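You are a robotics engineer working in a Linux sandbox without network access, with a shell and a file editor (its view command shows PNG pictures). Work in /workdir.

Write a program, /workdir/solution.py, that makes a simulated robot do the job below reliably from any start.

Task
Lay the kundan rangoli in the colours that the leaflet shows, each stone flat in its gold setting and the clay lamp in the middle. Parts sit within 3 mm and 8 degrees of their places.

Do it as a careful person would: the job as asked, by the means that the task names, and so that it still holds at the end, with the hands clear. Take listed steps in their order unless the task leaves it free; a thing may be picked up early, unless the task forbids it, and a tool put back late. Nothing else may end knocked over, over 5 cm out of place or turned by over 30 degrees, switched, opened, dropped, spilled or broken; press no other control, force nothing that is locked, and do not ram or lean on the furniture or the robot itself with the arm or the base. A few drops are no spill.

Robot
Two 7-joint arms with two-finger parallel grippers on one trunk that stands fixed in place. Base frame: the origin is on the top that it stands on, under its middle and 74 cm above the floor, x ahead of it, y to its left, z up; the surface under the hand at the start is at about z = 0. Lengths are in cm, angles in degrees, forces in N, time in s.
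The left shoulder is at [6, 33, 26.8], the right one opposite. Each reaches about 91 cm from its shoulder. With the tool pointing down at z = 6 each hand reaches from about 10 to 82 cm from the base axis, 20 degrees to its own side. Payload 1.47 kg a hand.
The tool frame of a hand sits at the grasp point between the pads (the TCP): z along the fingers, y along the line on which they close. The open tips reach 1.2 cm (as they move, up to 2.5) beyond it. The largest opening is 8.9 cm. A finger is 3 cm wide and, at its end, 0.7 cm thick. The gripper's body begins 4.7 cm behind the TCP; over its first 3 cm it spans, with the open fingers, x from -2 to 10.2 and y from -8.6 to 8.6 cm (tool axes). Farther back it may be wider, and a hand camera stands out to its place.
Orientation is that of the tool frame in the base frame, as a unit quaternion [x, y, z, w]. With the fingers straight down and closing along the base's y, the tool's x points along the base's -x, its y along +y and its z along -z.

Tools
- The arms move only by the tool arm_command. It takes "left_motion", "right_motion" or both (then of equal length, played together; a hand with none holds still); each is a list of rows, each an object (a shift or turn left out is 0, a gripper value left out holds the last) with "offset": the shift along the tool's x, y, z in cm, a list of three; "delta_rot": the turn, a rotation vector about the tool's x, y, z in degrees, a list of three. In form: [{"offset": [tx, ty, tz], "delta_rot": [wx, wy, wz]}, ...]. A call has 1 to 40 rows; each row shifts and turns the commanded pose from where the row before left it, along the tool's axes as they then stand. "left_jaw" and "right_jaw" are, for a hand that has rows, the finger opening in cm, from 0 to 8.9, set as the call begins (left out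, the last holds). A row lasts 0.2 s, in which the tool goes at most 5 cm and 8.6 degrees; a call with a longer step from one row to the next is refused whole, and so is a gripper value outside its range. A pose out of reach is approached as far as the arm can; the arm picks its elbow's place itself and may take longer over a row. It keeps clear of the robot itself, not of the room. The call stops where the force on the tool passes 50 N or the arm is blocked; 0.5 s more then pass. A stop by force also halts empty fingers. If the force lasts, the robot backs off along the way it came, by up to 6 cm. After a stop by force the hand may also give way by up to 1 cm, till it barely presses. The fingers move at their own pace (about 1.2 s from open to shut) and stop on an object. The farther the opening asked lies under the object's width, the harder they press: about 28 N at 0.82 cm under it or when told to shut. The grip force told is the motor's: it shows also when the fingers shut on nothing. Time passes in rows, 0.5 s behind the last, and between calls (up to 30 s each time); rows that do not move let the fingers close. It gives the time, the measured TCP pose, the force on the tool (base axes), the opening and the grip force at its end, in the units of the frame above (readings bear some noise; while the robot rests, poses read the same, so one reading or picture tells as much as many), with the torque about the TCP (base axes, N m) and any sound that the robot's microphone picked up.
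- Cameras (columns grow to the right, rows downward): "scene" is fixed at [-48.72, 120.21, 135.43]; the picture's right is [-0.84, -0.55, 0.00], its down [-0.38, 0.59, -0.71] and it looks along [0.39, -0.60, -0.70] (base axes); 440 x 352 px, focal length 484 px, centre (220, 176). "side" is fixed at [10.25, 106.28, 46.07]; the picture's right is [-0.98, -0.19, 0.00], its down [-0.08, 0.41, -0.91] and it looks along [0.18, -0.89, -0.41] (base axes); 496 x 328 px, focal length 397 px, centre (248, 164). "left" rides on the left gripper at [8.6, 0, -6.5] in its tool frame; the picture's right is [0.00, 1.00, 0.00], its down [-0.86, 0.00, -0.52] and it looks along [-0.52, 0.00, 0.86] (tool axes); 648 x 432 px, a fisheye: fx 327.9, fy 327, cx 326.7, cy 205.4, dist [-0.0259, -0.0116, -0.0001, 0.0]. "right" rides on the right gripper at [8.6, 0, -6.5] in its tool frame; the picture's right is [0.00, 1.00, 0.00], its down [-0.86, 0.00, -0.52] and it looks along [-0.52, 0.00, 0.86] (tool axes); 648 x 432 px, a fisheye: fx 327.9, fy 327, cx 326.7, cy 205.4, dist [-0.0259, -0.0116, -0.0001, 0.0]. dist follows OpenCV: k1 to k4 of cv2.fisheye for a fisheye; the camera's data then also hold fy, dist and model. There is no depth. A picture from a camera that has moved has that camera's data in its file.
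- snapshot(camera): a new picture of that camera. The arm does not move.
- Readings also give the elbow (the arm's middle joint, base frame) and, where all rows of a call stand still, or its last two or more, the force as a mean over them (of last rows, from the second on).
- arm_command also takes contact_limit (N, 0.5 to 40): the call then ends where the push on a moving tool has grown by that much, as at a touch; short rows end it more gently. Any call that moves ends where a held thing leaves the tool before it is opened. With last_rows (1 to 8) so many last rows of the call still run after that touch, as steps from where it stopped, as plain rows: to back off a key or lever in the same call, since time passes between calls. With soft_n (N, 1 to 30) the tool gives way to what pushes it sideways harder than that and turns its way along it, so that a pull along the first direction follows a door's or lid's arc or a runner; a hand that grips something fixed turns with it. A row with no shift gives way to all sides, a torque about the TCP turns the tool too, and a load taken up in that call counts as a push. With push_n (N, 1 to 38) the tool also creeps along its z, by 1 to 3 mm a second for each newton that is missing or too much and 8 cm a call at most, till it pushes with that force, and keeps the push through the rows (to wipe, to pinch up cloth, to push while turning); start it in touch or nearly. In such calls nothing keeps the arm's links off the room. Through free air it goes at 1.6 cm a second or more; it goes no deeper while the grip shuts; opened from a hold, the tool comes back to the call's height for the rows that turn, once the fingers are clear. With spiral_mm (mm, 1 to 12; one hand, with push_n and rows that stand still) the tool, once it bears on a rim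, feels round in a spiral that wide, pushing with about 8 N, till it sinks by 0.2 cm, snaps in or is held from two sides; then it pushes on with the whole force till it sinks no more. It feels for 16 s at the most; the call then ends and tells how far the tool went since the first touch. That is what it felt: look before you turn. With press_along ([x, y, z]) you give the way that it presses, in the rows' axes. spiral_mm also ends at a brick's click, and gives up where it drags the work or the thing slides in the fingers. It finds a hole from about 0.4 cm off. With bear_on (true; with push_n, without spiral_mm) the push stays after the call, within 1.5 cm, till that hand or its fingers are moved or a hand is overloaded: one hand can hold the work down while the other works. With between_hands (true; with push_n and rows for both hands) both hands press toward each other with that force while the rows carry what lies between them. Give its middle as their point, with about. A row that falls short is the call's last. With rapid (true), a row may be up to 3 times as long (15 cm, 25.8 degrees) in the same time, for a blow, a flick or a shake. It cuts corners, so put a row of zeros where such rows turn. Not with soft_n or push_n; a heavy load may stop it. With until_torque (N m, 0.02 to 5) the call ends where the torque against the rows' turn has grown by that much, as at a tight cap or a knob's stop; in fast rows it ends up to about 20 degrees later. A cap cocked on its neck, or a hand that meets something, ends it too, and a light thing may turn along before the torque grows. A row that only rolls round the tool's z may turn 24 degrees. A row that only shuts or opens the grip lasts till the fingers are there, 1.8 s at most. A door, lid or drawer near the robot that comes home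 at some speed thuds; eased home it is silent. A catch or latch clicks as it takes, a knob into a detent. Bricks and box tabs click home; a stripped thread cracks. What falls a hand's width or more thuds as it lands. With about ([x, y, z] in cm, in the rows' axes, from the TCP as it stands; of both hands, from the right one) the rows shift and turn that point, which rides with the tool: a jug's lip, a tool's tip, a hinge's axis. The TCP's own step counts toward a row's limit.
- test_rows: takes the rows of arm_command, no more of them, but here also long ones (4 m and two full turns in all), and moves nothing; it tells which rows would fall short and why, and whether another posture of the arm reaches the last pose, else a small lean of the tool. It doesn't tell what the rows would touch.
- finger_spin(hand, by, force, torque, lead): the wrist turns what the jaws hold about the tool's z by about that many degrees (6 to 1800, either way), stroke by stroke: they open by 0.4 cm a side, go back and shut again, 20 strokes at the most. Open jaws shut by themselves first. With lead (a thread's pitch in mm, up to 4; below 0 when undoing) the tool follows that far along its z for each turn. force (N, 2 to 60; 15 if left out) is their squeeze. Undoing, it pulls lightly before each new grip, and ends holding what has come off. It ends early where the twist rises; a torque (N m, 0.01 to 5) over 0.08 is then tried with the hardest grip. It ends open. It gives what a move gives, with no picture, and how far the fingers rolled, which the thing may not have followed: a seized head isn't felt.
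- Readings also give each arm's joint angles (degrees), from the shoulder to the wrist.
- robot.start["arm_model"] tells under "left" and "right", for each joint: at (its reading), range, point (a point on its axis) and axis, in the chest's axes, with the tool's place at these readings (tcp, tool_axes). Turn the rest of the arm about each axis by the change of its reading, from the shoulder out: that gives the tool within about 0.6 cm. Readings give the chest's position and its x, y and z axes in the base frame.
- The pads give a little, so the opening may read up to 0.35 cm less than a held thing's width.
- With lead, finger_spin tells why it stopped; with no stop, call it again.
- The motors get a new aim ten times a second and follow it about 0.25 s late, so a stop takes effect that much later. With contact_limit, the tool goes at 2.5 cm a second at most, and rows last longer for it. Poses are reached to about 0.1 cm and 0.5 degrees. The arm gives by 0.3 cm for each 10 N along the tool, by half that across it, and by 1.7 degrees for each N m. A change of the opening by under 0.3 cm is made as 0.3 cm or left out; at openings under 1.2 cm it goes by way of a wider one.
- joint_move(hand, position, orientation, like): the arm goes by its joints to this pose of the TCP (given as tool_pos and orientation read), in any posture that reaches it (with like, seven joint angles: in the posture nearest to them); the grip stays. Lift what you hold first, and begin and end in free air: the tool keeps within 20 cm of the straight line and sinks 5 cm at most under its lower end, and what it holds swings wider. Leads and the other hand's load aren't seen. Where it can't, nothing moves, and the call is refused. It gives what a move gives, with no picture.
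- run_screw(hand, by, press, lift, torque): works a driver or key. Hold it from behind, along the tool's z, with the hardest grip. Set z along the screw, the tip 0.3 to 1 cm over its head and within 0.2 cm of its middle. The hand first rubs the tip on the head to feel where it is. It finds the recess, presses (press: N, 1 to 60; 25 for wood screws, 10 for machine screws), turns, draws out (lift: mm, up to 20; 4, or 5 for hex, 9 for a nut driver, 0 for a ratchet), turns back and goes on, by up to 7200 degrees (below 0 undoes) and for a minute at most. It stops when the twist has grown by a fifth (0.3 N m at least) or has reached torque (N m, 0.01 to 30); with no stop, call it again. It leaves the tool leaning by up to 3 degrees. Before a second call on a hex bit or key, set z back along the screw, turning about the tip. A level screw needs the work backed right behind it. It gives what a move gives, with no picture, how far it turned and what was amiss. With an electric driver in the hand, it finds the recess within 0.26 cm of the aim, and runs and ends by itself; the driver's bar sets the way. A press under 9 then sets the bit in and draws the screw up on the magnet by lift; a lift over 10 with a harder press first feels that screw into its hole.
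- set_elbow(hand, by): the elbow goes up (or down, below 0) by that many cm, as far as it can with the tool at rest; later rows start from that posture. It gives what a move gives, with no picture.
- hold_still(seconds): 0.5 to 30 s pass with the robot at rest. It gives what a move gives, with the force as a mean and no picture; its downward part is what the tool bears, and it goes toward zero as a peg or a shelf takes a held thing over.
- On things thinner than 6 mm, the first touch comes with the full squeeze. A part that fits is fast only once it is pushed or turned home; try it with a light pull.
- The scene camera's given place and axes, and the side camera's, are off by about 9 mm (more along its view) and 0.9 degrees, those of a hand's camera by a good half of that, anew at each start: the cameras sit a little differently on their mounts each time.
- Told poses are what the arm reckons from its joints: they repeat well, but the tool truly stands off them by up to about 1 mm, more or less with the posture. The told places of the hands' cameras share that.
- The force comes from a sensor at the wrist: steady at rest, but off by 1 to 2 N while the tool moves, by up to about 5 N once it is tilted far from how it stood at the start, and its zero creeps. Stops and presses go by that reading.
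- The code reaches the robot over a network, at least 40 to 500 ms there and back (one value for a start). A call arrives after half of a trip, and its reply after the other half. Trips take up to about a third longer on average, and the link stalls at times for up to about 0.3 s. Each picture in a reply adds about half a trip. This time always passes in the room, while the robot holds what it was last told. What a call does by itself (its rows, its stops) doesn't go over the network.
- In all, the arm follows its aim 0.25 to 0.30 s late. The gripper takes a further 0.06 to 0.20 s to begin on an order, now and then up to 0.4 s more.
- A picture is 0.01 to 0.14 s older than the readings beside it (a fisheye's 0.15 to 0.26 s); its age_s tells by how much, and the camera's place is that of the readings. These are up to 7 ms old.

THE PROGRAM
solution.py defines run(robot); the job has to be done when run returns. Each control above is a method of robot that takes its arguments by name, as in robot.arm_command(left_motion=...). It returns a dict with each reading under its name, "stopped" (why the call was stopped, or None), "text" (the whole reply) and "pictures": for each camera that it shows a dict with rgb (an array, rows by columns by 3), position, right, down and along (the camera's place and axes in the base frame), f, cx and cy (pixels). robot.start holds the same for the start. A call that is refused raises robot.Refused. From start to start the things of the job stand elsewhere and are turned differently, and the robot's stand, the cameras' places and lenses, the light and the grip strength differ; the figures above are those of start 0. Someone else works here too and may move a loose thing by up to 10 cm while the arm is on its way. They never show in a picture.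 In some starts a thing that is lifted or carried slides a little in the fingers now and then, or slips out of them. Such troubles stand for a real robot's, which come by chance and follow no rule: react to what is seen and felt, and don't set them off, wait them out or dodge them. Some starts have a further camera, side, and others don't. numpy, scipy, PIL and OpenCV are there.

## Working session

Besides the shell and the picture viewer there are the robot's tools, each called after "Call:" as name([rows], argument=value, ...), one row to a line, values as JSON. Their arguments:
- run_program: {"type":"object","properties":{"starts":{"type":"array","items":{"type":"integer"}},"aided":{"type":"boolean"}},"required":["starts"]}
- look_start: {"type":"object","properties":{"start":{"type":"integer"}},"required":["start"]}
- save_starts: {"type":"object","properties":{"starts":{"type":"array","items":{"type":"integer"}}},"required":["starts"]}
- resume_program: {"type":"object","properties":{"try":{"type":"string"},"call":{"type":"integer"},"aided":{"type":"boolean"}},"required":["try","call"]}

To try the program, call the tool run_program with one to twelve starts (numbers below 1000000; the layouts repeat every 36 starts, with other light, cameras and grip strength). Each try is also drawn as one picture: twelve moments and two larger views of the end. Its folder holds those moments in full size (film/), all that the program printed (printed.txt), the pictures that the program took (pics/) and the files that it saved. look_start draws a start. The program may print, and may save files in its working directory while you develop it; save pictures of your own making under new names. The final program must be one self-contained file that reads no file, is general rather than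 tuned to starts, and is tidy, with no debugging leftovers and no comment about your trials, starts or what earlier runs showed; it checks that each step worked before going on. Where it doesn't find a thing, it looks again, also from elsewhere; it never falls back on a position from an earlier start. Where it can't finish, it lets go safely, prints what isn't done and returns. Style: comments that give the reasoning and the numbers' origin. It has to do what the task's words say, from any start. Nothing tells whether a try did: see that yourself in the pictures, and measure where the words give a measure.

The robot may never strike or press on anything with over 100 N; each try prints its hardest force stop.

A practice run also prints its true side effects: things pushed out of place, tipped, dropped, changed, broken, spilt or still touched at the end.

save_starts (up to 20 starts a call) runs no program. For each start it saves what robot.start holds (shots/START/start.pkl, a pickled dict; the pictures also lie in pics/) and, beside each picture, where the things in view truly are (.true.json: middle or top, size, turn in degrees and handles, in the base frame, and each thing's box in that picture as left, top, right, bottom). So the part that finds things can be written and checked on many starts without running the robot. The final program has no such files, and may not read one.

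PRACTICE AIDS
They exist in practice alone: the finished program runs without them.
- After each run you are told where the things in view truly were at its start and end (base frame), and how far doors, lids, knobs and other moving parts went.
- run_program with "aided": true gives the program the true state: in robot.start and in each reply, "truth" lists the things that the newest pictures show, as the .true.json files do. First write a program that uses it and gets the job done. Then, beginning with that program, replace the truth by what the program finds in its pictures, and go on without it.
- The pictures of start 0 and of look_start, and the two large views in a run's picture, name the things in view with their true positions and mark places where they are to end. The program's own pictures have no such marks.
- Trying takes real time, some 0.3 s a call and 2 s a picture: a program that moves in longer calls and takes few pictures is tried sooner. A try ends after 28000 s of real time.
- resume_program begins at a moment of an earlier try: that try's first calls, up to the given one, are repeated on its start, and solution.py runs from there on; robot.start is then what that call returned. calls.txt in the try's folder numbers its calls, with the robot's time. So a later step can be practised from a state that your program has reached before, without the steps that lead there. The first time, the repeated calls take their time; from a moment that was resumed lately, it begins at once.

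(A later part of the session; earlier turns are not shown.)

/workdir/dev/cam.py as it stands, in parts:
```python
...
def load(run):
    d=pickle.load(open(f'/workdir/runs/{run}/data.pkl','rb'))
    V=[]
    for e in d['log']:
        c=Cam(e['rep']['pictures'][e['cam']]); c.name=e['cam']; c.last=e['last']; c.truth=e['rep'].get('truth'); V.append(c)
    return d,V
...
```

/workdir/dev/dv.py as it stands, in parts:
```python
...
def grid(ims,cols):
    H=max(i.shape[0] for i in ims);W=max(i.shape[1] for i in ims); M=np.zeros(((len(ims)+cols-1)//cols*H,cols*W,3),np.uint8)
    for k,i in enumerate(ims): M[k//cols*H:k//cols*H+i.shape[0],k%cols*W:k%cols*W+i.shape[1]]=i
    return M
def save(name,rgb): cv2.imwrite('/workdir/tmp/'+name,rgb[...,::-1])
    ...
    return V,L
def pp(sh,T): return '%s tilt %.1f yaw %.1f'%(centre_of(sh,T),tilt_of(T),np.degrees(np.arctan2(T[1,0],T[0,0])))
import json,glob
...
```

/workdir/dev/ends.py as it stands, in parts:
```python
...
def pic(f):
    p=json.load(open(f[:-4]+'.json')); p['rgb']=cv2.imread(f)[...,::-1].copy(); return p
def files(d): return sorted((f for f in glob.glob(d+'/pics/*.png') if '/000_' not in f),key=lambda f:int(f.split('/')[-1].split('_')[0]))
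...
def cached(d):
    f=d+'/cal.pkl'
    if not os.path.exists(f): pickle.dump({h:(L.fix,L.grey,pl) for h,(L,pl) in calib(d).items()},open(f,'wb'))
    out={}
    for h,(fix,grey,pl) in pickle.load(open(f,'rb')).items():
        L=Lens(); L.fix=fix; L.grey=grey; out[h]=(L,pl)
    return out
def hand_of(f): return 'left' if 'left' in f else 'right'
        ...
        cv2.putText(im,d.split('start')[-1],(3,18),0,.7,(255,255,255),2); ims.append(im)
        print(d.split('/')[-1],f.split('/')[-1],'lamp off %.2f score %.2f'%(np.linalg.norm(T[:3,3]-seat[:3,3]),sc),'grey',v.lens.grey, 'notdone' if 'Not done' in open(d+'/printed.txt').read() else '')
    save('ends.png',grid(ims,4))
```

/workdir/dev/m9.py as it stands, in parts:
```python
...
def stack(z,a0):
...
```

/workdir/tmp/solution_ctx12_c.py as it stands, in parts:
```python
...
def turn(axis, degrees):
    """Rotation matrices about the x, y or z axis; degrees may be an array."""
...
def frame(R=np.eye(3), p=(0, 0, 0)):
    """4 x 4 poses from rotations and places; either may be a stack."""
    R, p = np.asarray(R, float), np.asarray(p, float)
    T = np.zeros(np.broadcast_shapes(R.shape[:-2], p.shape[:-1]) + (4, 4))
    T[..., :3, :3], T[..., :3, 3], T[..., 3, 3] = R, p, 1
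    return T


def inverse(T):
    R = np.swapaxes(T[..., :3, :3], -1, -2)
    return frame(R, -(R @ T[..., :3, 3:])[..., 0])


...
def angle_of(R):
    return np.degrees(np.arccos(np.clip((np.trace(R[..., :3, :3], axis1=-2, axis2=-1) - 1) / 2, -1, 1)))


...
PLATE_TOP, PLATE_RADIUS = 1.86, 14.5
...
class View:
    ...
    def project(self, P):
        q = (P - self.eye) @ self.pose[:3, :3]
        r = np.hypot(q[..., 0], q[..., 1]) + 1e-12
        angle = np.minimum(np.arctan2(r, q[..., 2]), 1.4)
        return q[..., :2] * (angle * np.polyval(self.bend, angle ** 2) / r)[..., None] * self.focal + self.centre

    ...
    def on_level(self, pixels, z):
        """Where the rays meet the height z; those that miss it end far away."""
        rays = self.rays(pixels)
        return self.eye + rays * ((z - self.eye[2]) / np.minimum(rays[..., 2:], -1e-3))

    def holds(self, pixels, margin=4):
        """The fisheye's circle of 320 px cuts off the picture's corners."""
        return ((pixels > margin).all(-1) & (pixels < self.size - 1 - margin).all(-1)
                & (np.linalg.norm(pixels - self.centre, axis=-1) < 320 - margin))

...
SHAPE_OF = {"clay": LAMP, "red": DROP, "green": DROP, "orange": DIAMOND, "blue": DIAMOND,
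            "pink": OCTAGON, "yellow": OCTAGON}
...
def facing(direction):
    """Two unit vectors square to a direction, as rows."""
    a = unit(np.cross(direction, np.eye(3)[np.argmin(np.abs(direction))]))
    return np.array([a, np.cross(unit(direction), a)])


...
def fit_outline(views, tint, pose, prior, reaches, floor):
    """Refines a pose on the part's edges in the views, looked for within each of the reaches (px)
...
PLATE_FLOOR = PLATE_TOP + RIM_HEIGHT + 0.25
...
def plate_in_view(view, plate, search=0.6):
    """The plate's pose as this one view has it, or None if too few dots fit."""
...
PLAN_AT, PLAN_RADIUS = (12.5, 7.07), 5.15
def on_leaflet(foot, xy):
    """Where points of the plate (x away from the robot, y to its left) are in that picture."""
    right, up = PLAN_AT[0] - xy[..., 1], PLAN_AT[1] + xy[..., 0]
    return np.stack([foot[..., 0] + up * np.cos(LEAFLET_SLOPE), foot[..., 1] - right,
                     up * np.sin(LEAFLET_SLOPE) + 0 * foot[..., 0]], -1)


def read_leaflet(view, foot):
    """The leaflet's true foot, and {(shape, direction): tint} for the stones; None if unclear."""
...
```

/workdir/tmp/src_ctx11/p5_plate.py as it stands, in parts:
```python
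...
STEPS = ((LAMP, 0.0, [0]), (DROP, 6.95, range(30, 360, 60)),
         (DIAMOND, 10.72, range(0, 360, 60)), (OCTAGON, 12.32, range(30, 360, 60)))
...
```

```bash
cd /workdir && cat src/p4_parts.py
```

```text
# ---------------------------------------------------------------------------------------------
# The parts, and their poses from their outlines. A part's frame has its origin in the middle of
# its underside, x along its length and z up.
# ---------------------------------------------------------------------------------------------
# A way to grip a shape by two parallel faces: the line of closing, the width there, and a grid
# over the patch that both pads meet.
Grip = namedtuple("Grip", "across width patch")


class Shape:
    def __init__(self, name, outline, tiers, period, grips, sides):
        """tiers: (height, scale of the outline); period: the turn that maps it onto itself;
        grips: pairs of walls (direction, x of their middle, half their length); sides: directions
        of the walls that it can lie on, within one period."""
        self.name, self.period = name, period
        self.corners = np.array([(s * x, s * y, z) for z, s in tiers for x, y in outline])
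        self.middle = np.array([0, 0, tiers[-1][0] / 2])
        self.radius = np.linalg.norm(self.corners[:, :2], axis=1).max()
        self.turns = turn("z", np.arange(0, 360, period))
        self.faces = np.vstack([-UP, UP, turn("z", sides)[:, :, 0]])  # underside, crown, walls
        self.grips = []
        for direction, x, half in grips:
            across, along, _ = turn("z", direction).T
            patch = [[x, 0, z] + a * along for a in np.linspace(-half, half, 5)
                     for z in np.linspace(tiers[1][0], tiers[2][0], 9)]
            self.grips.append(Grip(across, np.ptp(self.corners @ across), np.array(patch)))
        hull = ConvexHull(self.corners)
        self.planes = np.unique(hull.equations.round(3), axis=0)
        # Points all over it, to tell how near it comes to an edge such as the mat's.
        shares = np.array([(i, j, 3 - i - j) for i in range(4) for j in range(4 - i)]) / 3
        skin = (shares @ self.corners[hull.simplices]).reshape(-1, 3)
        self.skin = skin[np.unique((skin / 0.3).round(), axis=0, return_index=True)[1]]


def regular(n, radius):
    return radius * turn("z", np.arange(n) * 360 / n)[:, :2, 0]


# Sizes as measured with the calibrated hand cameras: upright walls under a crown of two steps.
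STONE = ((0, 0.88), (0.14, 1), (1.5, 1), (1.8, 0.78), (2.0, 0.48))
DROP_SIDE = [(1.53, 1.06), (0.06, 1.65), (-1.35, 1.65), (-2.45, 0.95)]
DROP = Shape("drop", [(2.75, 0), *DROP_SIDE, (-2.75, 0), *[(x, -y) for x, y in DROP_SIDE[::-1]]],
             STONE, 360, [(90, -0.64, 0.7)], [90, -90, 68, -68])
# A drop has only one pair of parallel walls. Lying on one, it is taken by underside and crown.
DROP.grips.append(Grip(UP, STONE[-1][0], np.mgrid[-1.1:0.7:5j, -0.7:0.7:9j, 1:2].reshape(3, -1).T))
DIAMOND = Shape("diamond", [(2.3, 0), (0, 1.5), (-2.3, 0), (0, -1.5)],
                STONE, 180, [(56.9, 0, 0.8), (123.1, 0, 0.8)], [56.9, 123.1])
OCTAGON = Shape("octagon", regular(8, 1.35), STONE, 45, [(22.5 + 45 * k, 0, 0.5) for k in range(4)], [22.5])
LAMP = Shape("lamp", regular(36, 1.0), ((0, 2.08), (1.6, 2.57), (2.3, 2.6)),
             10, [(20 * k, 0, 0.5) for k in range(9)], [0])
WAX = Shape("wax", regular(36, 2.1), ((2.44, 1), (2.45, 1)), 10, [], [])  # the lamp's, in the lamp's frame
SHAPE_OF = {"clay": LAMP, "red": DROP, "green": DROP, "orange": DIAMOND, "blue": DIAMOND,
            "pink": OCTAGON, "yellow": OCTAGON}


def centre_of(shape, pose):
    return pose[..., :3, :3] @ shape.middle + pose[..., :3, 3]


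def moved(shape, pose, x):
    """The pose after a shift and a turn about the part's middle, both along the base's axes."""
    about = frame(p=centre_of(shape, pose))
    return about @ twist(x) @ inverse(about) @ pose


def facing(direction):
    """Two unit vectors square to a direction, as rows."""
    a = unit(np.cross(direction, np.eye(3)[np.argmin(np.abs(direction))]))
    return np.array([a, np.cross(unit(direction), a)])


def blob_planes(view, tint, near):
    """Normals of 32 planes through the camera that touch the coloured patch nearest to a point."""
    half, n = SHAPE_OF[tint].radius + 3, 161
    axes, steps = facing(near - view.eye), np.linspace(-half, half, n)
    P = near + steps[None, :, None] * axes[0] + steps[:, None, None] * axes[1]
    pixels = view.project(P)
    colours = cv2.GaussianBlur(view.sample(pixels), (0, 0), 1)
    mask = cv2.morphologyEx(patches(colours, tint).astype(np.uint8), cv2.MORPH_OPEN, np.ones((3, 3)))
    count, labels = cv2.connectedComponents(mask)
    nearness = np.exp(-((P - near) ** 2).sum(-1) / 6) * (2 * half / n) ** 2
    areas = np.bincount(labels.ravel(), nearness.ravel())[1:]
    if count < 2 or areas.max() < 0.5:
        return None
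    patch = labels == 1 + areas.argmax()
    if not view.holds(pixels[patch]).all():
        return None
    outward = regular(32, 1.0) @ axes
    touching = P[patch][(P[patch] @ outward.T).argmax(0)]
    return unit(np.cross(np.cross(touching - view.eye, outward), touching - view.eye))


@cache
def attitudes(shape):
    """All the ways that a part can lie, about 12 degrees apart."""
    found = []
    for tilt in range(0, 181, 12):
        for toward in np.linspace(0, 360, 1 + int(30 * np.sin(np.radians(tilt))), endpoint=False):
            lean = turn("z", toward) @ turn("y", tilt) @ turn("z", -toward)
            found.append(lean @ turn("z", np.arange(0, shape.period, 11.25)))
    return np.concatenate(found)


def rough_poses(shape, seen, R, count):
    """Unlike poses, out of the attitudes R, that fit the touching planes seen from two or more
    eyes; the best first. With the attitude given, each plane is linear in the part's place."""
    normals = np.vstack([planes for _, planes in seen])
    offsets = np.concatenate([planes @ eye for eye, planes in seen])
    wanted = offsets - ((normals @ R).astype(np.float32) @ shape.corners.T.astype(np.float32)).max(-1)
    places = wanted @ np.linalg.pinv(normals).T
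    misfit = np.abs(places @ normals.T - wanted).mean(1)
    poses = []
    for i in np.argsort(misfit)[:400]:
        if len(poses) < count and all(angle_of(R[i].T @ pose[:3, :3] @ shape.turns).min() > 30 for pose in poses):
            poses.append(frame(R[i], places[i]))
    return poses


def surest(view, tint, pose):
    """The shape and the tint to tell a part's outline by. The lamp's clay fades into the wood and
    its own shadow, but the wax has a crisp edge, unless it is seen more than 66 degrees aslant."""
    if tint == "clay" and unit(view.eye - pose[:3, 3]) @ pose[:3, 2] > 0.4:
        return WAX, "wax"
    return SHAPE_OF[tint], tint


def outline_of(view, shape, pose, floor):
    """Points on the part's outline (in its frame), their pixels and the outward normals there.
    Points lower than floor are left out."""
    rays = carry(pose, shape.corners) - view.eye
    sight = unit(rays.mean(0))
    flat = rays @ facing(sight).T / (rays @ sight)[:, None]
    ring = cv2.convexHull(flat.astype(np.float32), returnPoints=False).ravel()
    points, along = [], []
    for i, j in zip(ring, np.roll(ring, -1)):
        a, b = shape.corners[i], shape.corners[j]
        if shape is LAMP and abs(a[2] - b[2]) > 1:
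            continue  # the lamp's waist lies inside its hull
        n = int(np.linalg.norm(flat[i] - flat[j]) * view.focal[0] / 3 + 0.5)  # one per 3 px
        points += [a + (b - a) * (k + 0.5) / n for k in range(n)]
        along += [unit(b - a)] * n
    points, along = np.reshape(points, (-1, 3)), np.reshape(along, (-1, 3))
    pixels = view.project(carry(pose, points))
    normals = unit(view.project(carry(pose, points + 0.01 * along)) - pixels)[:, ::-1] * [1, -1]
    normals *= np.sign(((pixels - view.project(view.eye + sight)) * normals).sum(1))[:, None]
    inside = view.holds(pixels, 8) & (carry(pose, points)[:, 2] > floor)
    return points[inside], pixels[inside], normals[inside]


def edge_offsets(view, tint, pixels, normals, reach):
    """How far out (px) along each normal the part ends, and from 0 to 1 how clearly."""
    t = np.arange(-reach - 4, reach + 4.1, 0.5)
    sideways = normals[:, None, ::-1] * [1, -1]
    line = pixels[:, None] + t[:, None] * normals[:, None]
    colours = sum(view.sample(line + k * sideways) for k in (-1, 0, 1)) / 3
    rows, middle = np.arange(len(pixels)), np.arange(8, len(t) - 8)
    nearness = 1 - 0.3 * (t[middle] / reach) ** 2

    def both_sides(values, n):
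        total = np.cumsum(values, 1)
        return (total[:, middle - 1] - total[:, middle - 1 - n]) / n, (total[:, middle + n] - total[:, middle]) / n
    within, beyond = both_sides(likeness(colours, tint), 6)
    best = ((within - beyond) * nearness).argmax(1)
    # Colours mix linearly across a blurred edge. Measured square to the ground's own colour, the
    # mix is blind to shadows, and its integral is the edge's place to a fraction of a pixel.
    window = colours[rows[:, None], middle[best][:, None] + np.arange(-8, 9)]
    inner, ground = window[:, 2:5].mean(1), unit(window[:, 13:].mean(1) + 8)
    contrast = inner - (inner * ground).sum(1, keepdims=True) * ground
    share = (window[:, 4:13] * contrast[:, None]).sum(-1) / ((contrast ** 2).sum(1, keepdims=True) + 1e-6)
    offsets = t[middle[best]] - 2.25 + 0.5 * np.clip(share, 0, 1).sum(1)
    # An edge is fully clear if the likeness falls by two thirds, and the contrast is 12 grey levels.
    clear = (np.clip(2.5 * (within - beyond)[rows, best] - 0.6, 0, 1)
             * np.clip(np.linalg.norm(contrast, axis=1) / 12, 0, 1))
    # The stones are glossy: seen at a slant, a wall mirrors the ground and has no tint left.
    # There any step in colour will do that has nothing of the tint beyond it.
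    jump = np.linalg.norm(np.subtract(*both_sides(np.sqrt(colours + 10), 3)), axis=-1)
    peak = jump >= cv2.dilate(jump, np.ones((1, 5)))
    peak[:, [0, -1]] = False
    plain = peak * np.clip(jump / 0.5 - 0.3, 0, 1) * np.clip(2 - 2.5 * beyond, 0, 1)
    best = (plain * nearness).argmax(1)
    untinted = (0.6 * plain[rows, best] > clear) & (tint != "wax")
    return np.where(untinted, t[middle[best]], offsets), np.where(untinted, 0.6 * plain[rows, best], clear)


def fit_outline(views, tint, pose, prior, reaches, floor):
    """Refines a pose on the part's edges in the views, looked for within each of the reaches (px)
    in turn; prior(pose) adds residuals. Returns the pose and its score: the share of the outline
    that has an edge within a pixel."""
    shape = SHAPE_OF[tint]
    # The arm stands up to 1 mm off its told pose, so each of several views may shift by itself.
    slack = [0.05 * view.focal[0] / np.linalg.norm(pose[:3, 3] - view.eye) * (len(views) > 1) for view in views]
    shifts = np.zeros((len(views), 2))
    for reach in reaches:
        edges, clear = [], []
        for k, view in enumerate(views):
            body, colour = surest(view, tint, pose)
            points, pixels, normals = outline_of(view, body, pose, floor)
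            if len(points):
                pixels = pixels + slack[k] * shifts[k]
                offsets, clearness = edge_offsets(view, colour, pixels, normals, reach)
                edges.append((k, points, normals, (pixels * normals).sum(1) + offsets))
                clear.append(clearness)
        if not edges:
            return pose, 0.0
        clear = np.concatenate(clear)

        def misses(T, by):
            return np.concatenate([((views[k].project(carry(T, points)) + slack[k] * by[k]) * normals).sum(1) - found
                                   for k, points, normals, found in edges])

        def residuals(x):
            T = moved(shape, pose, x)
            steady = x[:6] / [2, 2, 2, 20, 20, 20]  # holds what the views leave open
            return misses(T, x[6:].reshape(-1, 2)) * clear, np.concatenate([steady, x[6:], prior(T)])
        x = solve(residuals, np.concatenate([np.zeros(6), shifts.ravel()]), 3, soft=reach / 4)
        pose, shifts = moved(shape, pose, x), x[6:].reshape(-1, 2)
    return pose, float(np.mean((clear > 0.2) * np.exp(-misses(pose, shifts) ** 2)))


# On the plate, the rims hide a part's foot, and its lowest walls mirror their gold.
PLATE_FLOOR = PLATE_TOP + RIM_HEIGHT + 0.25


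def fit_lying(views, tint, pose, face, room, props, reaches):
    """fit_outline for a part that touches the ground, the rims or one of the props (other parts).
    With a face, it lies level on that one."""
    shape = SHAPE_OF[tint]

    def prior(T):
        P = carry(T, shape.skin if face is None else shape.corners)
        over = min([room.to_ground(P).min(), *(prop.distance(P).min() for prop in props)])
        gap = max(over, 0) + min(room.to_ground(P, rims=0).min(), 0)
        return [gap / 0.08, *([] if face is None else T[:2, :3] @ shape.faces[face] / 0.005)]
    floor = PLATE_FLOOR if room.level_at(centre_of(shape, pose)) == PLATE_TOP else -np.inf
    pose, score = fit_outline(views, tint, pose, prior, reaches, floor)
    # From above, the crown hardly shows in the outline, but a stone on its crown stands 4 mm
    # higher than an upright one. So a fit is scored by its gap to the ground, too.
    return pose, score * np.exp(-(prior(pose)[0] / 3) ** 2)


def agreement(view, tint, pose):
    """The share of a part's outline that has its tint (or a highlight) just inside, less the share
    that has it just outside."""
    shape, tint = surest(view, tint, pose)
    _, pixels, normals = outline_of(view, shape, pose, -np.inf)
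    if len(pixels) < 10:
        return 0.0
    cm = normals * view.focal[0] / np.linalg.norm(pose[:3, 3] - view.eye)
    colours = view.sample(np.array([pixels - 0.45 * cm, pixels + 0.25 * cm]))
    within, beyond = patches(colours, tint)
    return np.mean(within | (glare(colours[0]) & ~glare(colours[1]))) - np.mean(beyond)


def level_on(shape, face, step):
    """The attitudes in which a part lies level on one of its faces, step degrees apart."""
    normal = shape.faces[face]
    return turn("z", np.arange(0, 360, step)) @ np.vstack([facing(-normal), -normal])


def hull_guesses(views, tint, near):
    """Pairs (pose, face) that fit the hull of a part's patch; a leaning part has no face."""
    shape = SHAPE_OF[tint]
    seen = [(view.eye, blob_planes(view, tint, near)) for view in views]
    seen = [(eye, planes) for eye, planes in seen if planes is not None]
    if len(seen) < 2:
        return []
    guesses = [(pose, None) for pose in rough_poses(shape, seen, attitudes(shape), 4)]
    for face in range(len(shape.faces)):
        count = 1 + (face > 1)  # on a wall, the crown may face either way
        guesses += [(pose, face) for pose in rough_poses(shape, seen, level_on(shape, face, 5), count)]
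    return guesses


def stencil_guesses(views, tint, near, room):
    """Pairs (pose, face) for a part whose patch runs into another, such as a twin's or the plate's
    red edge: level poses whose silhouettes are full of the tint and have little of it around them."""
    shape, n = SHAPE_OF[tint], 141
    grid = np.stack(np.meshgrid(*[np.arange(n) - n // 2] * 2, [0]), -1)[:, :, 0] / 10  # 1 px a mm
    colours = [view.sample(view.project(near + grid)) for view in views]
    tinted = [np.maximum(patches(seen, tint), 0.6 * glare(seen)).astype(np.float32) for seen in colours]
    guesses = []
    for face in range(len(shape.faces)):
        found = []
        for R in level_on(shape, face, 10):
            pose = frame(R, near - R @ shape.middle)
            pose[2, 3] += room.level_at(near) - carry(pose, shape.corners)[:, 2].min()
            full = free = 0
            for view, image in zip(views, tinted):
                corners = view.on_level(view.project(carry(pose, shape.corners)), near[2]) - near
                hull = cv2.convexHull((10 * corners[:, :2] + n / 2).astype(np.int32))
                inside = cv2.fillConvexPoly(np.zeros((n, n), np.float32), hull, 1)
                around = cv2.dilate(inside, np.ones((7, 7))) - inside
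                full = full + cv2.filter2D(image, -1, inside / inside.sum()) / len(views)
                free = free + cv2.filter2D(1 - image, -1, around / around.sum()) / len(views)
            # Highlights and shaded walls may take a fifth of the tint; the middle is within 3 cm.
            match = (3 * full + free) * (full > 0.8) * (np.linalg.norm(grid, axis=-1) < 3)
            found.append((match.max(), shifted(pose, grid.reshape(-1, 3)[match.argmax()])))
        match, pose = max(found, key=lambda entry: entry[0])
        guesses += [(pose, face), (pose, None)] * int(match > 0)
    return guesses


def lying_pose(views, tint, guesses, room, props):
    """The best of some guesses once fitted: the pose, the face it lies level on (or None), a score."""
    shape = SHAPE_OF[tint]
    found = [(-np.inf, None, None, 0.0)]
    for pose, face in guesses:
        pose, score = fit_lying(views, tint, pose, face, room, props, (7, 4, 2.5))
        # It can lean only on something, and a lean too small to tell is taken for none.
        around = centre_of(shape, pose) + np.pad(regular(12, shape.radius), ((0, 0), (0, 1)))
        even = not props and {room.level_at(p) for p in around} in ({0}, {MAT_TOP})
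        doubtful = face is None and (even or tilt_of(pose) < 8)
        # Glossy walls hide their foot, so fits stand 0.5 mm too high, which flatters the crown.
        found.append((score + 0.04 * (face == 0) - 0.25 * doubtful - 0.16 * (tilt_of(pose) > 150), pose, face, score))
    return max(found, key=lambda entry: entry[0])[1:]


def sightings(view, room):
    """(tint, place, range) of the parts that a view shows on the table."""
    pixels = np.stack(np.meshgrid(*[np.arange(n, dtype=float) for n in view.size]), -1)
    ranges = cv2.resize(np.linalg.norm(view.on_level(pixels[::4, ::4], 2.0) - view.eye, axis=-1), view.size)
    # Beyond 56 cm a stone is under 15 px wide; seen flatter than 27 degrees, its place is unsure.
    usable = view.holds(pixels, 2) & (ranges < min(56, 2.2 * (view.eye[2] - 2)))
    colours = cv2.GaussianBlur(view.colours, (0, 0), 0.8)
    found = []
    for tint, shape in SHAPE_OF.items():
        # Highlights are holes in a patch; rims, dots and the plate's red edge are too thin for a part.
        mask = (patches(colours, tint) & usable).astype(np.uint8)
        outlines = cv2.findContours(mask, cv2.RETR_CCOMP, cv2.CHAIN_APPROX_SIMPLE)[0]
        for outline in outlines:
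            x, y = outline[0, 0]
            if cv2.contourArea(outline) * (ranges[y, x] / view.focal[0]) ** 2 < 1.5:
                cv2.drawContours(mask, [outline], -1, 1, -1)
        depth = cv2.distanceTransform(np.pad(mask, 1), cv2.DIST_L2, 5)[1:-1, 1:-1] * ranges / view.focal[0]
        # A stone's patch is at least 2 cm across; only the lamp's can hold a disc of 3.7 cm.
        core = depth > (1.85 if shape is LAMP else 0.7)
        count, _, _, middles = cv2.connectedComponentsWithStats(core.astype(np.uint8))
        for pixel in middles[1:count]:
            place = view.on_level(pixel, room.level_at(view.on_level(pixel, 1.5)) + shape.middle[2])
            distance = np.linalg.norm(place - view.eye)
            whole = view.holds(pixel, shape.radius * view.focal[0] / distance)
            of_lamp = any(t == "clay" and np.linalg.norm(p - place) < 3.3 for t, p, _ in found)
            if whole and room.on_table(place) and room.in_sight(view.eye, place, 0.6) and not of_lamp:
                found.append((tint, place, distance))
    return found
```

```bash
cd /workdir/dev && cat dv.py | head -60; cat > oct440.py <<'E'
from ends import *
d='/workdir/runs/042_start440'; C=cached(d); tgt=np.array([45.15,-9.16,2.8])
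fs=files(d); ims=[]
for f in fs:
    n=int(f.split('/')[-1].split('_')[0])
    if n<380: continue
    L,pl=C[hand_of(f)]; v=View(pic(f),L)
    dist=np.linalg.norm(v.eye-tgt); px=v.project(tgt)
    if dist<30 and v.holds(px,30):
        p2=plate_in_view(v,pl); pl=pl if p2 is None else p2
        seat=pl@frame(turn('z',-30))@frame(p=[12.32,0,0])
        def level(T): return (inverse(seat)@T)[2,[0,1,3]]/[.005,.005,.01]
        T,sc=fit_outline([v],'pink' ,seat,level,(4,2.5),PLATE_FLOOR)
        T2,sc2=fit_outline([v],'yellow' ,seat,level,(4,2.5),PLATE_FLOOR)
        if sc2>sc: T,sc=T2,sc2
        D=inverse(seat)@T
        print(f.split('/')[-1],'dist %.0f'%dist,'score %.2f'%sc,D[:2,3].round(2),'yaw %.1f'%np.degrees(np.arctan2(D[1,0],D[0,0])))
        g=np.linspace(3.5,-3.5,200); ax=facing(tgt-v.eye); P=tgt+g[:,None,None]*ax[0]+g[None,:,None]*ax[1]
        im=cv2.remap(v.picture['rgb'],v.project(P).astype(np.float32),None,cv2.INTER_CUBIC); cv2.putText(im,str(n),(3,18),0,.6,(255,255,255),2); ims.append(im)
save('o440.png',grid(ims,8))
E
python3 oct440.py
```

```text
from lib import *
import pickle,sys
np.set_printoptions(suppress=True,precision=2,linewidth=170)
def grid(ims,cols):
    H=max(i.shape[0] for i in ims);W=max(i.shape[1] for i in ims); M=np.zeros(((len(ims)+cols-1)//cols*H,cols*W,3),np.uint8)
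    for k,i in enumerate(ims): M[k//cols*H:k//cols*H+i.shape[0],k%cols*W:k%cols*W+i.shape[1]]=i
    return M
def save(name,rgb): cv2.imwrite('/workdir/tmp/'+name,rgb[...,::-1])
def show(v,tint,pose,out=260,edges=True,text="",floor=-9):
    sh=SHAPE_OF[tint]; c=v.project(centre_of(sh,pose)); h=(sh.radius+.8)*328/np.linalg.norm(centre_of(sh,pose)-v.eye); k=out/(2*h)
    g=np.linspace(-h,h,out); uv=np.stack(np.meshgrid(g,g),-1)+c
    im=cv2.remap(v.picture['rgb'],uv.astype(np.float32),None,cv2.INTER_CUBIC); im=(255*(im/255.)**.75).astype(np.uint8)
    p,px,n=outline_of(v,sh,pose,floor)
    if len(p):
        o,cl=edge_offsets(v,tint,px,n,2.5)
        for a,b,w in zip(px,px+n*o[:,None],cl):
            cv2.circle(im,tuple(((a-c+h)*k*16).astype(int)),12,(0,255,255),-1,cv2.LINE_AA,4)
            if edges and w>.2: cv2.circle(im,tuple(((b-c+h)*k*16).astype(int)),8,(255,0,255),-1,cv2.LINE_AA,4)
    cv2.putText(im,text,(3,14),0,.45,(255,255,255))
    return im
def old():
    d=pickle.load(open('/workdir/runs/005_start0/data.pkl','rb')); p=np.load('/workdir/tmp/p_005_start0.npy'); L={h:Lens() for h in HANDS}
    L['left'].fix=p[6:16]; L['right'].fix=p[16:26]; L['left'].grey=np.array([1.2,.99,.81]); L['right'].grey=np.array([1.2,.99,.81]); V=[]
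    for e in d['log']:
        if e['cam'] in L: v=View(e['rep']['pictures'][e['cam']],L[e['cam']]); v.tag=e['tag']; v.hand=e['cam']; V.append(v)
    return V,L
def pp(sh,T): return '%s tilt %.1f yaw %.1f'%(centre_of(sh,T),tilt_of(T),np.degrees(np.arctan2(T[1,0],T[0,0])))
import json,glob
class Run:
    def __init__(s,name):
        s.dir=glob.glob('/workdir/runs/%s*'%name)[0]; d=pickle.load(open(s.dir+'/log.pkl','rb')); s.log=d['log']; s.plate=d['plate']; s.gain=d.get('gain',1)
        s.room=Room(s.plate); vars(s.room).update(d['room']); s.views={e[1]:e for e in s.log if e[0]=='view'}
        s.lens={}; fs=sorted((f[:-4] for f in glob.glob(s.dir+'/pics/*.png') if '/000_' not in f),key=lambda f:int(f.split('/')[-1].split('_')[0])); s.files=dict(zip(sorted(s.views)[::-1],fs[::-1]))
        for e in s.views.values(): L=Lens(); L.fix=e[4]; L.grey=e[5]; s.lens[e[2]]=L
    def view(s,n):
        _,n,hand,tool,fix,grey,op=s.views[n][:7]
        p=json.load(open(s.files[n]+'.json')); p['rgb']=np.clip(cv2.imread(s.files[n]+'.png')[...,::-1]*float(s.gain),0,255).astype(np.uint8)
        v=View(p,s.lens[hand]); v.tool=tool; v.n=n; v.hand=hand; v.opening=op; return v
    def held(s,n): return [e for e in s.log if e[0]=='held' and e[1]==n]
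403_right.png dist 26 score 0.55 [-0.18 -0.34] yaw 11.7
410_right.png dist 24 score 0.33 [-0.07 -0.18] yaw 5.1
413_right.png dist 21 score 0.10 [-0.09 -0.06] yaw 7.1
415_right.png dist 21 score 0.04 [0.13 0.05] yaw -1.2
417_right.png dist 23 score 0.41 [-0.12 -0.05] yaw 12.3
467_left.png dist 16 score 0.32 [-0.02  0.01] yaw 3.4
469_left.png dist 12 score 0.37 [ 0.   -0.05] yaw -3.0
471_left.png dist 12 score 0.61 [-0.14 -0.07] yaw 6.0
473_left.png dist 15 score 0.89 [-0.05 -0.01] yaw 4.9
475_left.png dist 29 score 0.88 [-0.03 -0.01] yaw 1.8
478_left.png dist 26 score 0.83 [-0.01 -0.03] yaw 4.8
```

View /workdir/tmp/o440.png

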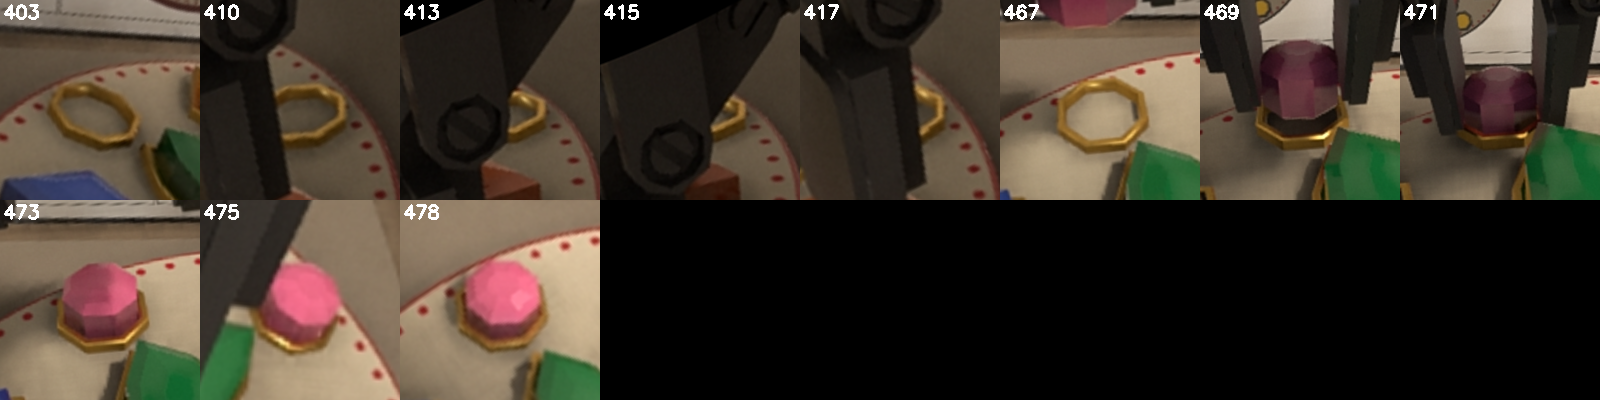

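```bash
cd /workdir && sed -n 395,427p runs/042_start440/calls.txt | tr '\n' ';'; ls runs/042_start440/pics | grep png | tail -22 | tr '\n' ' '
```

```text
395 986.3 s arm_command;396 988.2 s joint_move;397 990.3 s joint_move;398 990.9 s snapshot;399 994.4 s arm_command;400 995.0 s snapshot;401 999.3 s arm_command;402 1000.0 s snapshot;403 1004.3 s arm_command;404 1004.9 s snapshot;405 1007.5 s joint_move;406 1009.8 s joint_move;407 1010.5 s snapshot;408 1016.3 s joint_move;409 1017.0 s snapshot;410 1021.6 s joint_move;411 1022.3 s snapshot;412 1027.6 s arm_command;413 1028.2 s snapshot;414 1032.8 s arm_command;415 1036.9 s joint_move;416 1037.5 s snapshot;417 1041.1 s arm_command;418 1041.8 s snapshot;419 1046.3 s arm_command;420 1047.0 s snapshot;421 1051.3 s arm_command;422 1052.0 s snapshot;423 1059.1 s joint_move;424 1059.7 s snapshot;425 1066.7 s joint_move;426 1067.3 s snapshot;427 1069.9 s joint_move;429_left.png 431_left.png 434_left.png 436_left.png 438_left.png 440_left.png 442_left.png 444_left.png 448_left.png 450_left.png 452_left.png 454_left.png 458_left.png 460_left.png 462_left.png 464_left.png 467_left.png 469_left.png 471_left.png 473_left.png 475_left.png 478_left.png 
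```

```bash
cd /workdir/dev && cat ../src/p5_plate.py | sed -n 1,30p && cat > seatstat.py <<'E'
from ends import *
TINT={}
def tints_for(v,pl):
    out=[]
    for shape,r,D in STEPS:
        for dd in D:
            seat=pl@frame(turn('z',dd))@frame(p=[r,0,0]); out.append((shape,dd,seat))
    return out
rows=[]
for d in sorted(glob.glob('/workdir/runs/%s_start*'%sys.argv[1]))[int(sys.argv[2])::2]:
    C=cached(d); fs=files(d); prev=None
    for k,f in enumerate(fs):
        p=json.load(open(f[:-4]+'.json')); eye=np.array(p['position']); L,pl=C[hand_of(f)]
        near=np.linalg.norm(eye[:2]-pl[:2,3])<24
        release=prev is not None and near and prev[2]<14.5 and 2<eye[2]-prev[2]<9 and np.linalg.norm(eye[:2]-prev[:2])<3
        prev=eye
        insp=k>=len(fs)-2
        if not(release or insp): continue
        v=View(pic(f),L); p2=plate_in_view(v,pl)
        if p2 is None: continue
        S=tints_for(v,p2)
        if not insp:
            aim=v.on_level(np.array([326.,190]),2.8); S=[min(S,key=lambda s:np.linalg.norm(s[2][:3,3]-aim))]
        for shape,dd,seat in S:
            best=None
            for tint in [t for t in SHAPE_OF if SHAPE_OF[t] is shape]:
                T,sc=fit_outline([v],tint,seat,lambda T:(inverse(seat)@T)[2,[0,1,3]]/[.005,.005,.01],(4,2.5),PLATE_FLOOR)
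                if best is None or sc>best[1]: best=T,sc
            rows.append((d[-3:],insp,shape.name,dd,best[1],np.linalg.norm(best[0][:3,3]-seat[:3,3]),angle_of(inverse(seat)@best[0])))
pickle.dump(rows,open('/workdir/tmp/seat%s.pkl'%sys.argv[2],'wb'))
E
python3 seatstat.py 042 0 & python3 seatstat.py 042 1; wait; python3 - <<'E'
import pickle,numpy as np
R=sum((pickle.load(open(f'/workdir/tmp/seat{k}.pkl','rb')) for k in (0,1)),[])
for insp in (False,True):
    for n in ('lamp','drop','diamond','octagon'):
        a=np.array([r[4:] for r in R if r[1]==insp and r[2]==n])
        if not len(a): continue
        g=a[a[:,0]>.45]
        print(insp,n,len(a),len(g),'score',np.percentile(a[:,0],[5,25,50]).round(2),'shift',np.percentile(g[:,1],[50,90,99,100]).round(2),'angle',np.percentile(g[:,2],[50,90,97,100]).round(1))
E
```

```text
# ---------------------------------------------------------------------------------------------
# The plate. Its two rings of red dots are the measuring marks: they calibrate the cameras, and
# they show where a setting is in the very picture that shows the part over it.
# ---------------------------------------------------------------------------------------------
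DOT_RING = 13.96  # the outer ring's radius; like all radii here, from the calibrated cameras
DOTS = np.pad(np.vstack([regular(72, DOT_RING), regular(24, 3.118)]), ((0, 0), (0, 1)))
# The leaflet's steps: shape, radius of its middle on the plate, and the directions of its settings.
STEPS = ((LAMP, 0.0, [0]), (DROP, 6.95, range(30, 360, 60)),
         (DIAMOND, 10.72, range(0, 360, 60)), (OCTAGON, 12.32, range(30, 360, 60)))


def red_dots(view, plate, half):
    """Centres of small red spots within half (cm) of the plate's middle, in its frame."""
    scale = 12 if half < 20 else 8  # px per cm of the view from above
    steps = np.arange(-half, half, 1 / scale)
    grid = np.stack(np.meshgrid(steps, steps, [0.0]), -1)[:, :, 0]
    pixels = view.project(carry(plate, grid))
    r, g, b = np.moveaxis(np.log(cv2.GaussianBlur(view.sample(pixels), (0, 0), 0.8) + 6), -1, 0)
    disc = cv2.getStructuringElement(cv2.MORPH_ELLIPSE, (scale + 1, scale + 1))
    red = cv2.morphologyEx(r - g, cv2.MORPH_TOPHAT, disc)
    peak = cv2.dilate(red, np.ones((scale // 2 + 1,) * 2))
    weight = np.maximum(red - 0.5 * peak, 0) * (peak > 0.14)
    count, labels, boxes, _ = cv2.connectedComponentsWithStats((weight > 0).astype(np.uint8))

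    def mean(values):
        sums = [np.bincount(labels.ravel(), w.ravel()) for w in (weight * values, weight)]
        return sums[0] / (sums[1] + 1e-9)
    # A dot is under 8 mm wide, red rather than gold, wholly in the picture, and not in the dark.
False lamp 12 12 score [0.96 0.97 0.98] shift [0.04 0.07 0.08 0.08] angle [0.4 0.7 0.7 0.7]
False drop 72 72 score [0.78 0.82 0.86] shift [0.04 0.07 0.11 0.13] angle [0.4 1.1 1.7 2.1]
False diamond 73 73 score [0.64 0.78 0.86] shift [0.07 0.12 0.15 0.16] angle [0.4 1.  1.7 3. ]
False octagon 74 73 score [0.65 0.76 0.82] shift [0.05 0.08 0.14 0.22] angle [0.7 2.6 3.6 4.9]
True lamp 24 24 score [0.96 0.97 0.98] shift [0.05 0.07 0.07 0.07] angle [0.9 2.6 2.7 2.8]
True drop 144 136 score [0.45 0.85 0.91] shift [0.05 0.09 0.2  0.28] angle [0.6 1.5 2.6 5.9]
True diamond 144 129 score [0.25 0.74 0.88] shift [0.07 0.16 0.22 0.26] angle [0.5 1.7 3.  4.4]
True octagon 144 131 score [0.4  0.72 0.85] shift [0.05 0.11 0.32 0.35] angle [ 1.6  4.4  5.8 13.3]
```

```bash
cd /workdir; sed -n '/^def on_leaflet/,$p' src/p5_plate.py; ls runs/042_start432/pics | grep png | sed -n 1,24p | tr '\n' ' '; cat shots/0/pics/*scene*.true.json 2>/dev/null | head -c 900
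```

```text
def on_leaflet(foot, xy):
    """Where points of the plate (x away from the robot, y to its left) are in that picture."""
    right, up = PLAN_AT[0] - xy[..., 1], PLAN_AT[1] + xy[..., 0]
    return np.stack([foot[..., 0] + up * np.cos(LEAFLET_SLOPE), foot[..., 1] - right,
                     up * np.sin(LEAFLET_SLOPE) + 0 * foot[..., 0]], -1)


def read_leaflet(view, foot):
    """The leaflet's true foot, and {(shape, direction): tint} for the stones; None if unclear."""
    def brightness(feet, radius):
        return np.log(view.sample(view.project(on_leaflet(feet[:, None], regular(40, radius)))).mean(-1) + 6)
    # The picture is a dark disc on white paper.
    for reach, cell in ((6.0, 0.25), (0.3, 0.05)):
        feet = foot + np.mgrid[-reach:reach:cell, -reach:reach:cell].reshape(2, -1).T
        contrast = brightness(feet, PLAN_RADIUS + 0.15) - brightness(feet, PLAN_RADIUS - 0.15)
        foot = feet[np.clip(contrast, -0.4, 0.4).mean(1).argmax()]
    tints = {}
    for shape, radius, directions in STEPS[1:]:
        for direction in directions:
            spot = (radius * turn("z", direction)[:2, 0] + regular(8, 0.5)) * PLAN_RADIUS / PLATE_RADIUS
            colours = view.sample(view.project(on_leaflet(foot, spot[None])))
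            hue, saturation = hue_and_saturation(np.median(colours, 1, keepdims=True))
            offs = {tint: abs(wrap(hue.item() - np.mean(TINTS[tint][:2])))
                    for tint in SHAPE_OF if SHAPE_OF[tint] is shape}
            tint = min(offs, key=offs.get)
            if offs[tint] > 35 or saturation.item() < 0.15:
                return None
            tints[shape, direction] = tint
    return foot, tints
000_left.png 000_right.png 000_scene.png 000_side.png 002_left.png 006_left.png 008_left.png 011_left.png 013_left.png 016_left.png 018_left.png 021_left.png 023_left.png 026_left.png 028_left.png 031_left.png 034_right.png 037_right.png 039_right.png 041_right.png 044_right.png 046_right.png 049_right.png 051_right.png {"time_s": 0.0, "things": [{"name": "drop stone", "centre": [28.4, -4.1, 1.9], "size": [5.5, 3.3, 2.0], "yaw": 23.0, "tilt": 0, "foot_top_z": [0.9, 2.9], "box": [219, 155, 232, 163]}, {"name": "drop stone", "centre": [24.8, 51.5, 1.9], "size": [5.5, 3.3, 2.0], "yaw": 56.0, "tilt": 0, "foot_top_z": [0.9, 2.9], "box": [137, 250, 154, 261]}, {"name": "drop stone", "centre": [39.3, -23.0, 1.9], "size": [5.5, 3.3, 2.0], "yaw": 114.0, "tilt": 0, "foot_top_z": [0.9, 2.9], "box": [224, 120, 232, 131]}, {"name": "drop stone", "centre": [29.2, 58.9, 1.6], "size": [5.5, 3.3, 2.0], "yaw": -22.0, "tilt": 21, "foot_top_z": [-0.2, 3.4], "box": [116, 259, 128, 273]}, {"name": "drop stone", "centre": [21.6, 37.3, 1.9], "size": [5.5, 3.3, 2.0], "yaw": -111.0, "tilt": 0, "foot_top_z": [0.9, 2.9], "box": [171, 227, 185, 238]}, {"name": "drop stone", "centre": [37.3, 37.1, 1.9], "size": [5.5, 3.3, 2.0], "yaw
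```

```bash
cd /workdir/dev && python3 - <<'E'
from ends import *
d='/workdir/runs/042_start432'; C=cached(d); L,pl=C['left']
v=View(pic(d+'/pics/018_left.png'),L); foot,t=read_leaflet(v,np.array([pl[0,3]+18.4,pl[1,3]]))
up=np.linspace(30,-.5,610)[:,None]+np.zeros((1,860)); right=np.linspace(-21.5,21.5,860)[None]+0*up
P=np.stack([foot[0]+up*.5,foot[1]-right,up*.866],-1)
a=cv2.remap(v.picture['rgb'],v.project(P).astype(np.float32),None,cv2.INTER_CUBIC)
g=np.linspace(15.5,-15.5,400); xy=np.stack(np.meshgrid(g,g,indexing='ij'),-1)*PLAN_RADIUS/PLATE_RADIUS
b=cv2.remap(v.picture['rgb'],v.project(on_leaflet(foot,xy)).astype(np.float32),None,cv2.INTER_CUBIC)
e=cv2.imread('/workdir/tmp/ends.png')[:400,:400,::-1]
M=np.zeros((800,1260,3),np.uint8); M[:610,:860]=a; M[:400,860:]=b; M[400:,860:]=e
save('leaf.png',M)
E
```

```text
Traceback (most recent call last):
  File "<stdin>", line 3, in <module>
TypeError: cannot unpack non-iterable NoneType object
```

View /workdir/tmp/leaf.png

```text
The path /workdir/tmp/leaf.png does not exist. Please provide a valid path.
```

```bash
cd /workdir/dev && python3 - <<'E'
from ends import *
d='/workdir/runs/042_start432'; C=cached(d); L,pl=C['left']
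for f in files(d)[:12]:
    v=View(pic(f),L); r=read_leaflet(v,np.array([pl[0,3]+18.4,pl[1,3]])); print(f[-12:],v.eye,r and r[0])
    if r and v.eye[0]>30 and v.eye[2]<30: keep=v,r[0]
v,foot=keep
up=np.linspace(30,-.5,610)[:,None]+np.zeros((1,860)); right=np.linspace(-21.5,21.5,860)[None]+0*up
P=np.stack([foot[0]+up*.5,foot[1]-right,up*.866],-1)
a=cv2.remap(v.picture['rgb'],v.project(P).astype(np.float32),None,cv2.INTER_CUBIC)
g=np.linspace(15.5,-15.5,400); xy=np.stack(np.meshgrid(g,g,indexing='ij'),-1)*PLAN_RADIUS/PLATE_RADIUS
b=cv2.remap(v.picture['rgb'],v.project(on_leaflet(foot,xy)).astype(np.float32),None,cv2.INTER_CUBIC)
e=cv2.imread('/workdir/tmp/ends.png')[:400,:400,::-1]
M=np.zeros((800,1260,3),np.uint8); M[:610,:860]=a; M[:400,860:]=b; M[400:,860:]=e
save('leaf.png',M)
E
```

```text
002_left.png [20.59 23.19 43.45] None
006_left.png [22.31  4.03 31.76] [52.94 16.86]
008_left.png [18.21 14.37 19.28] None
011_left.png [35.34 25.94 18.6 ] [52.79 17.16]
013_left.png [34.73 20.67 17.76] None
016_left.png [34.86  8.08 18.56] None
018_left.png [43.98 16.98 23.68] None
021_left.png [39.22 14.81 23.35] [52.64 17.01]
023_left.png [35.39 39.81 34.95] None
026_left.png [35.03 72.46 34.77] [53.09 16.86]
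028_left.png [15.78 54.4  35.09] None
031_left.png [15.88 11.7  35.09] None
```

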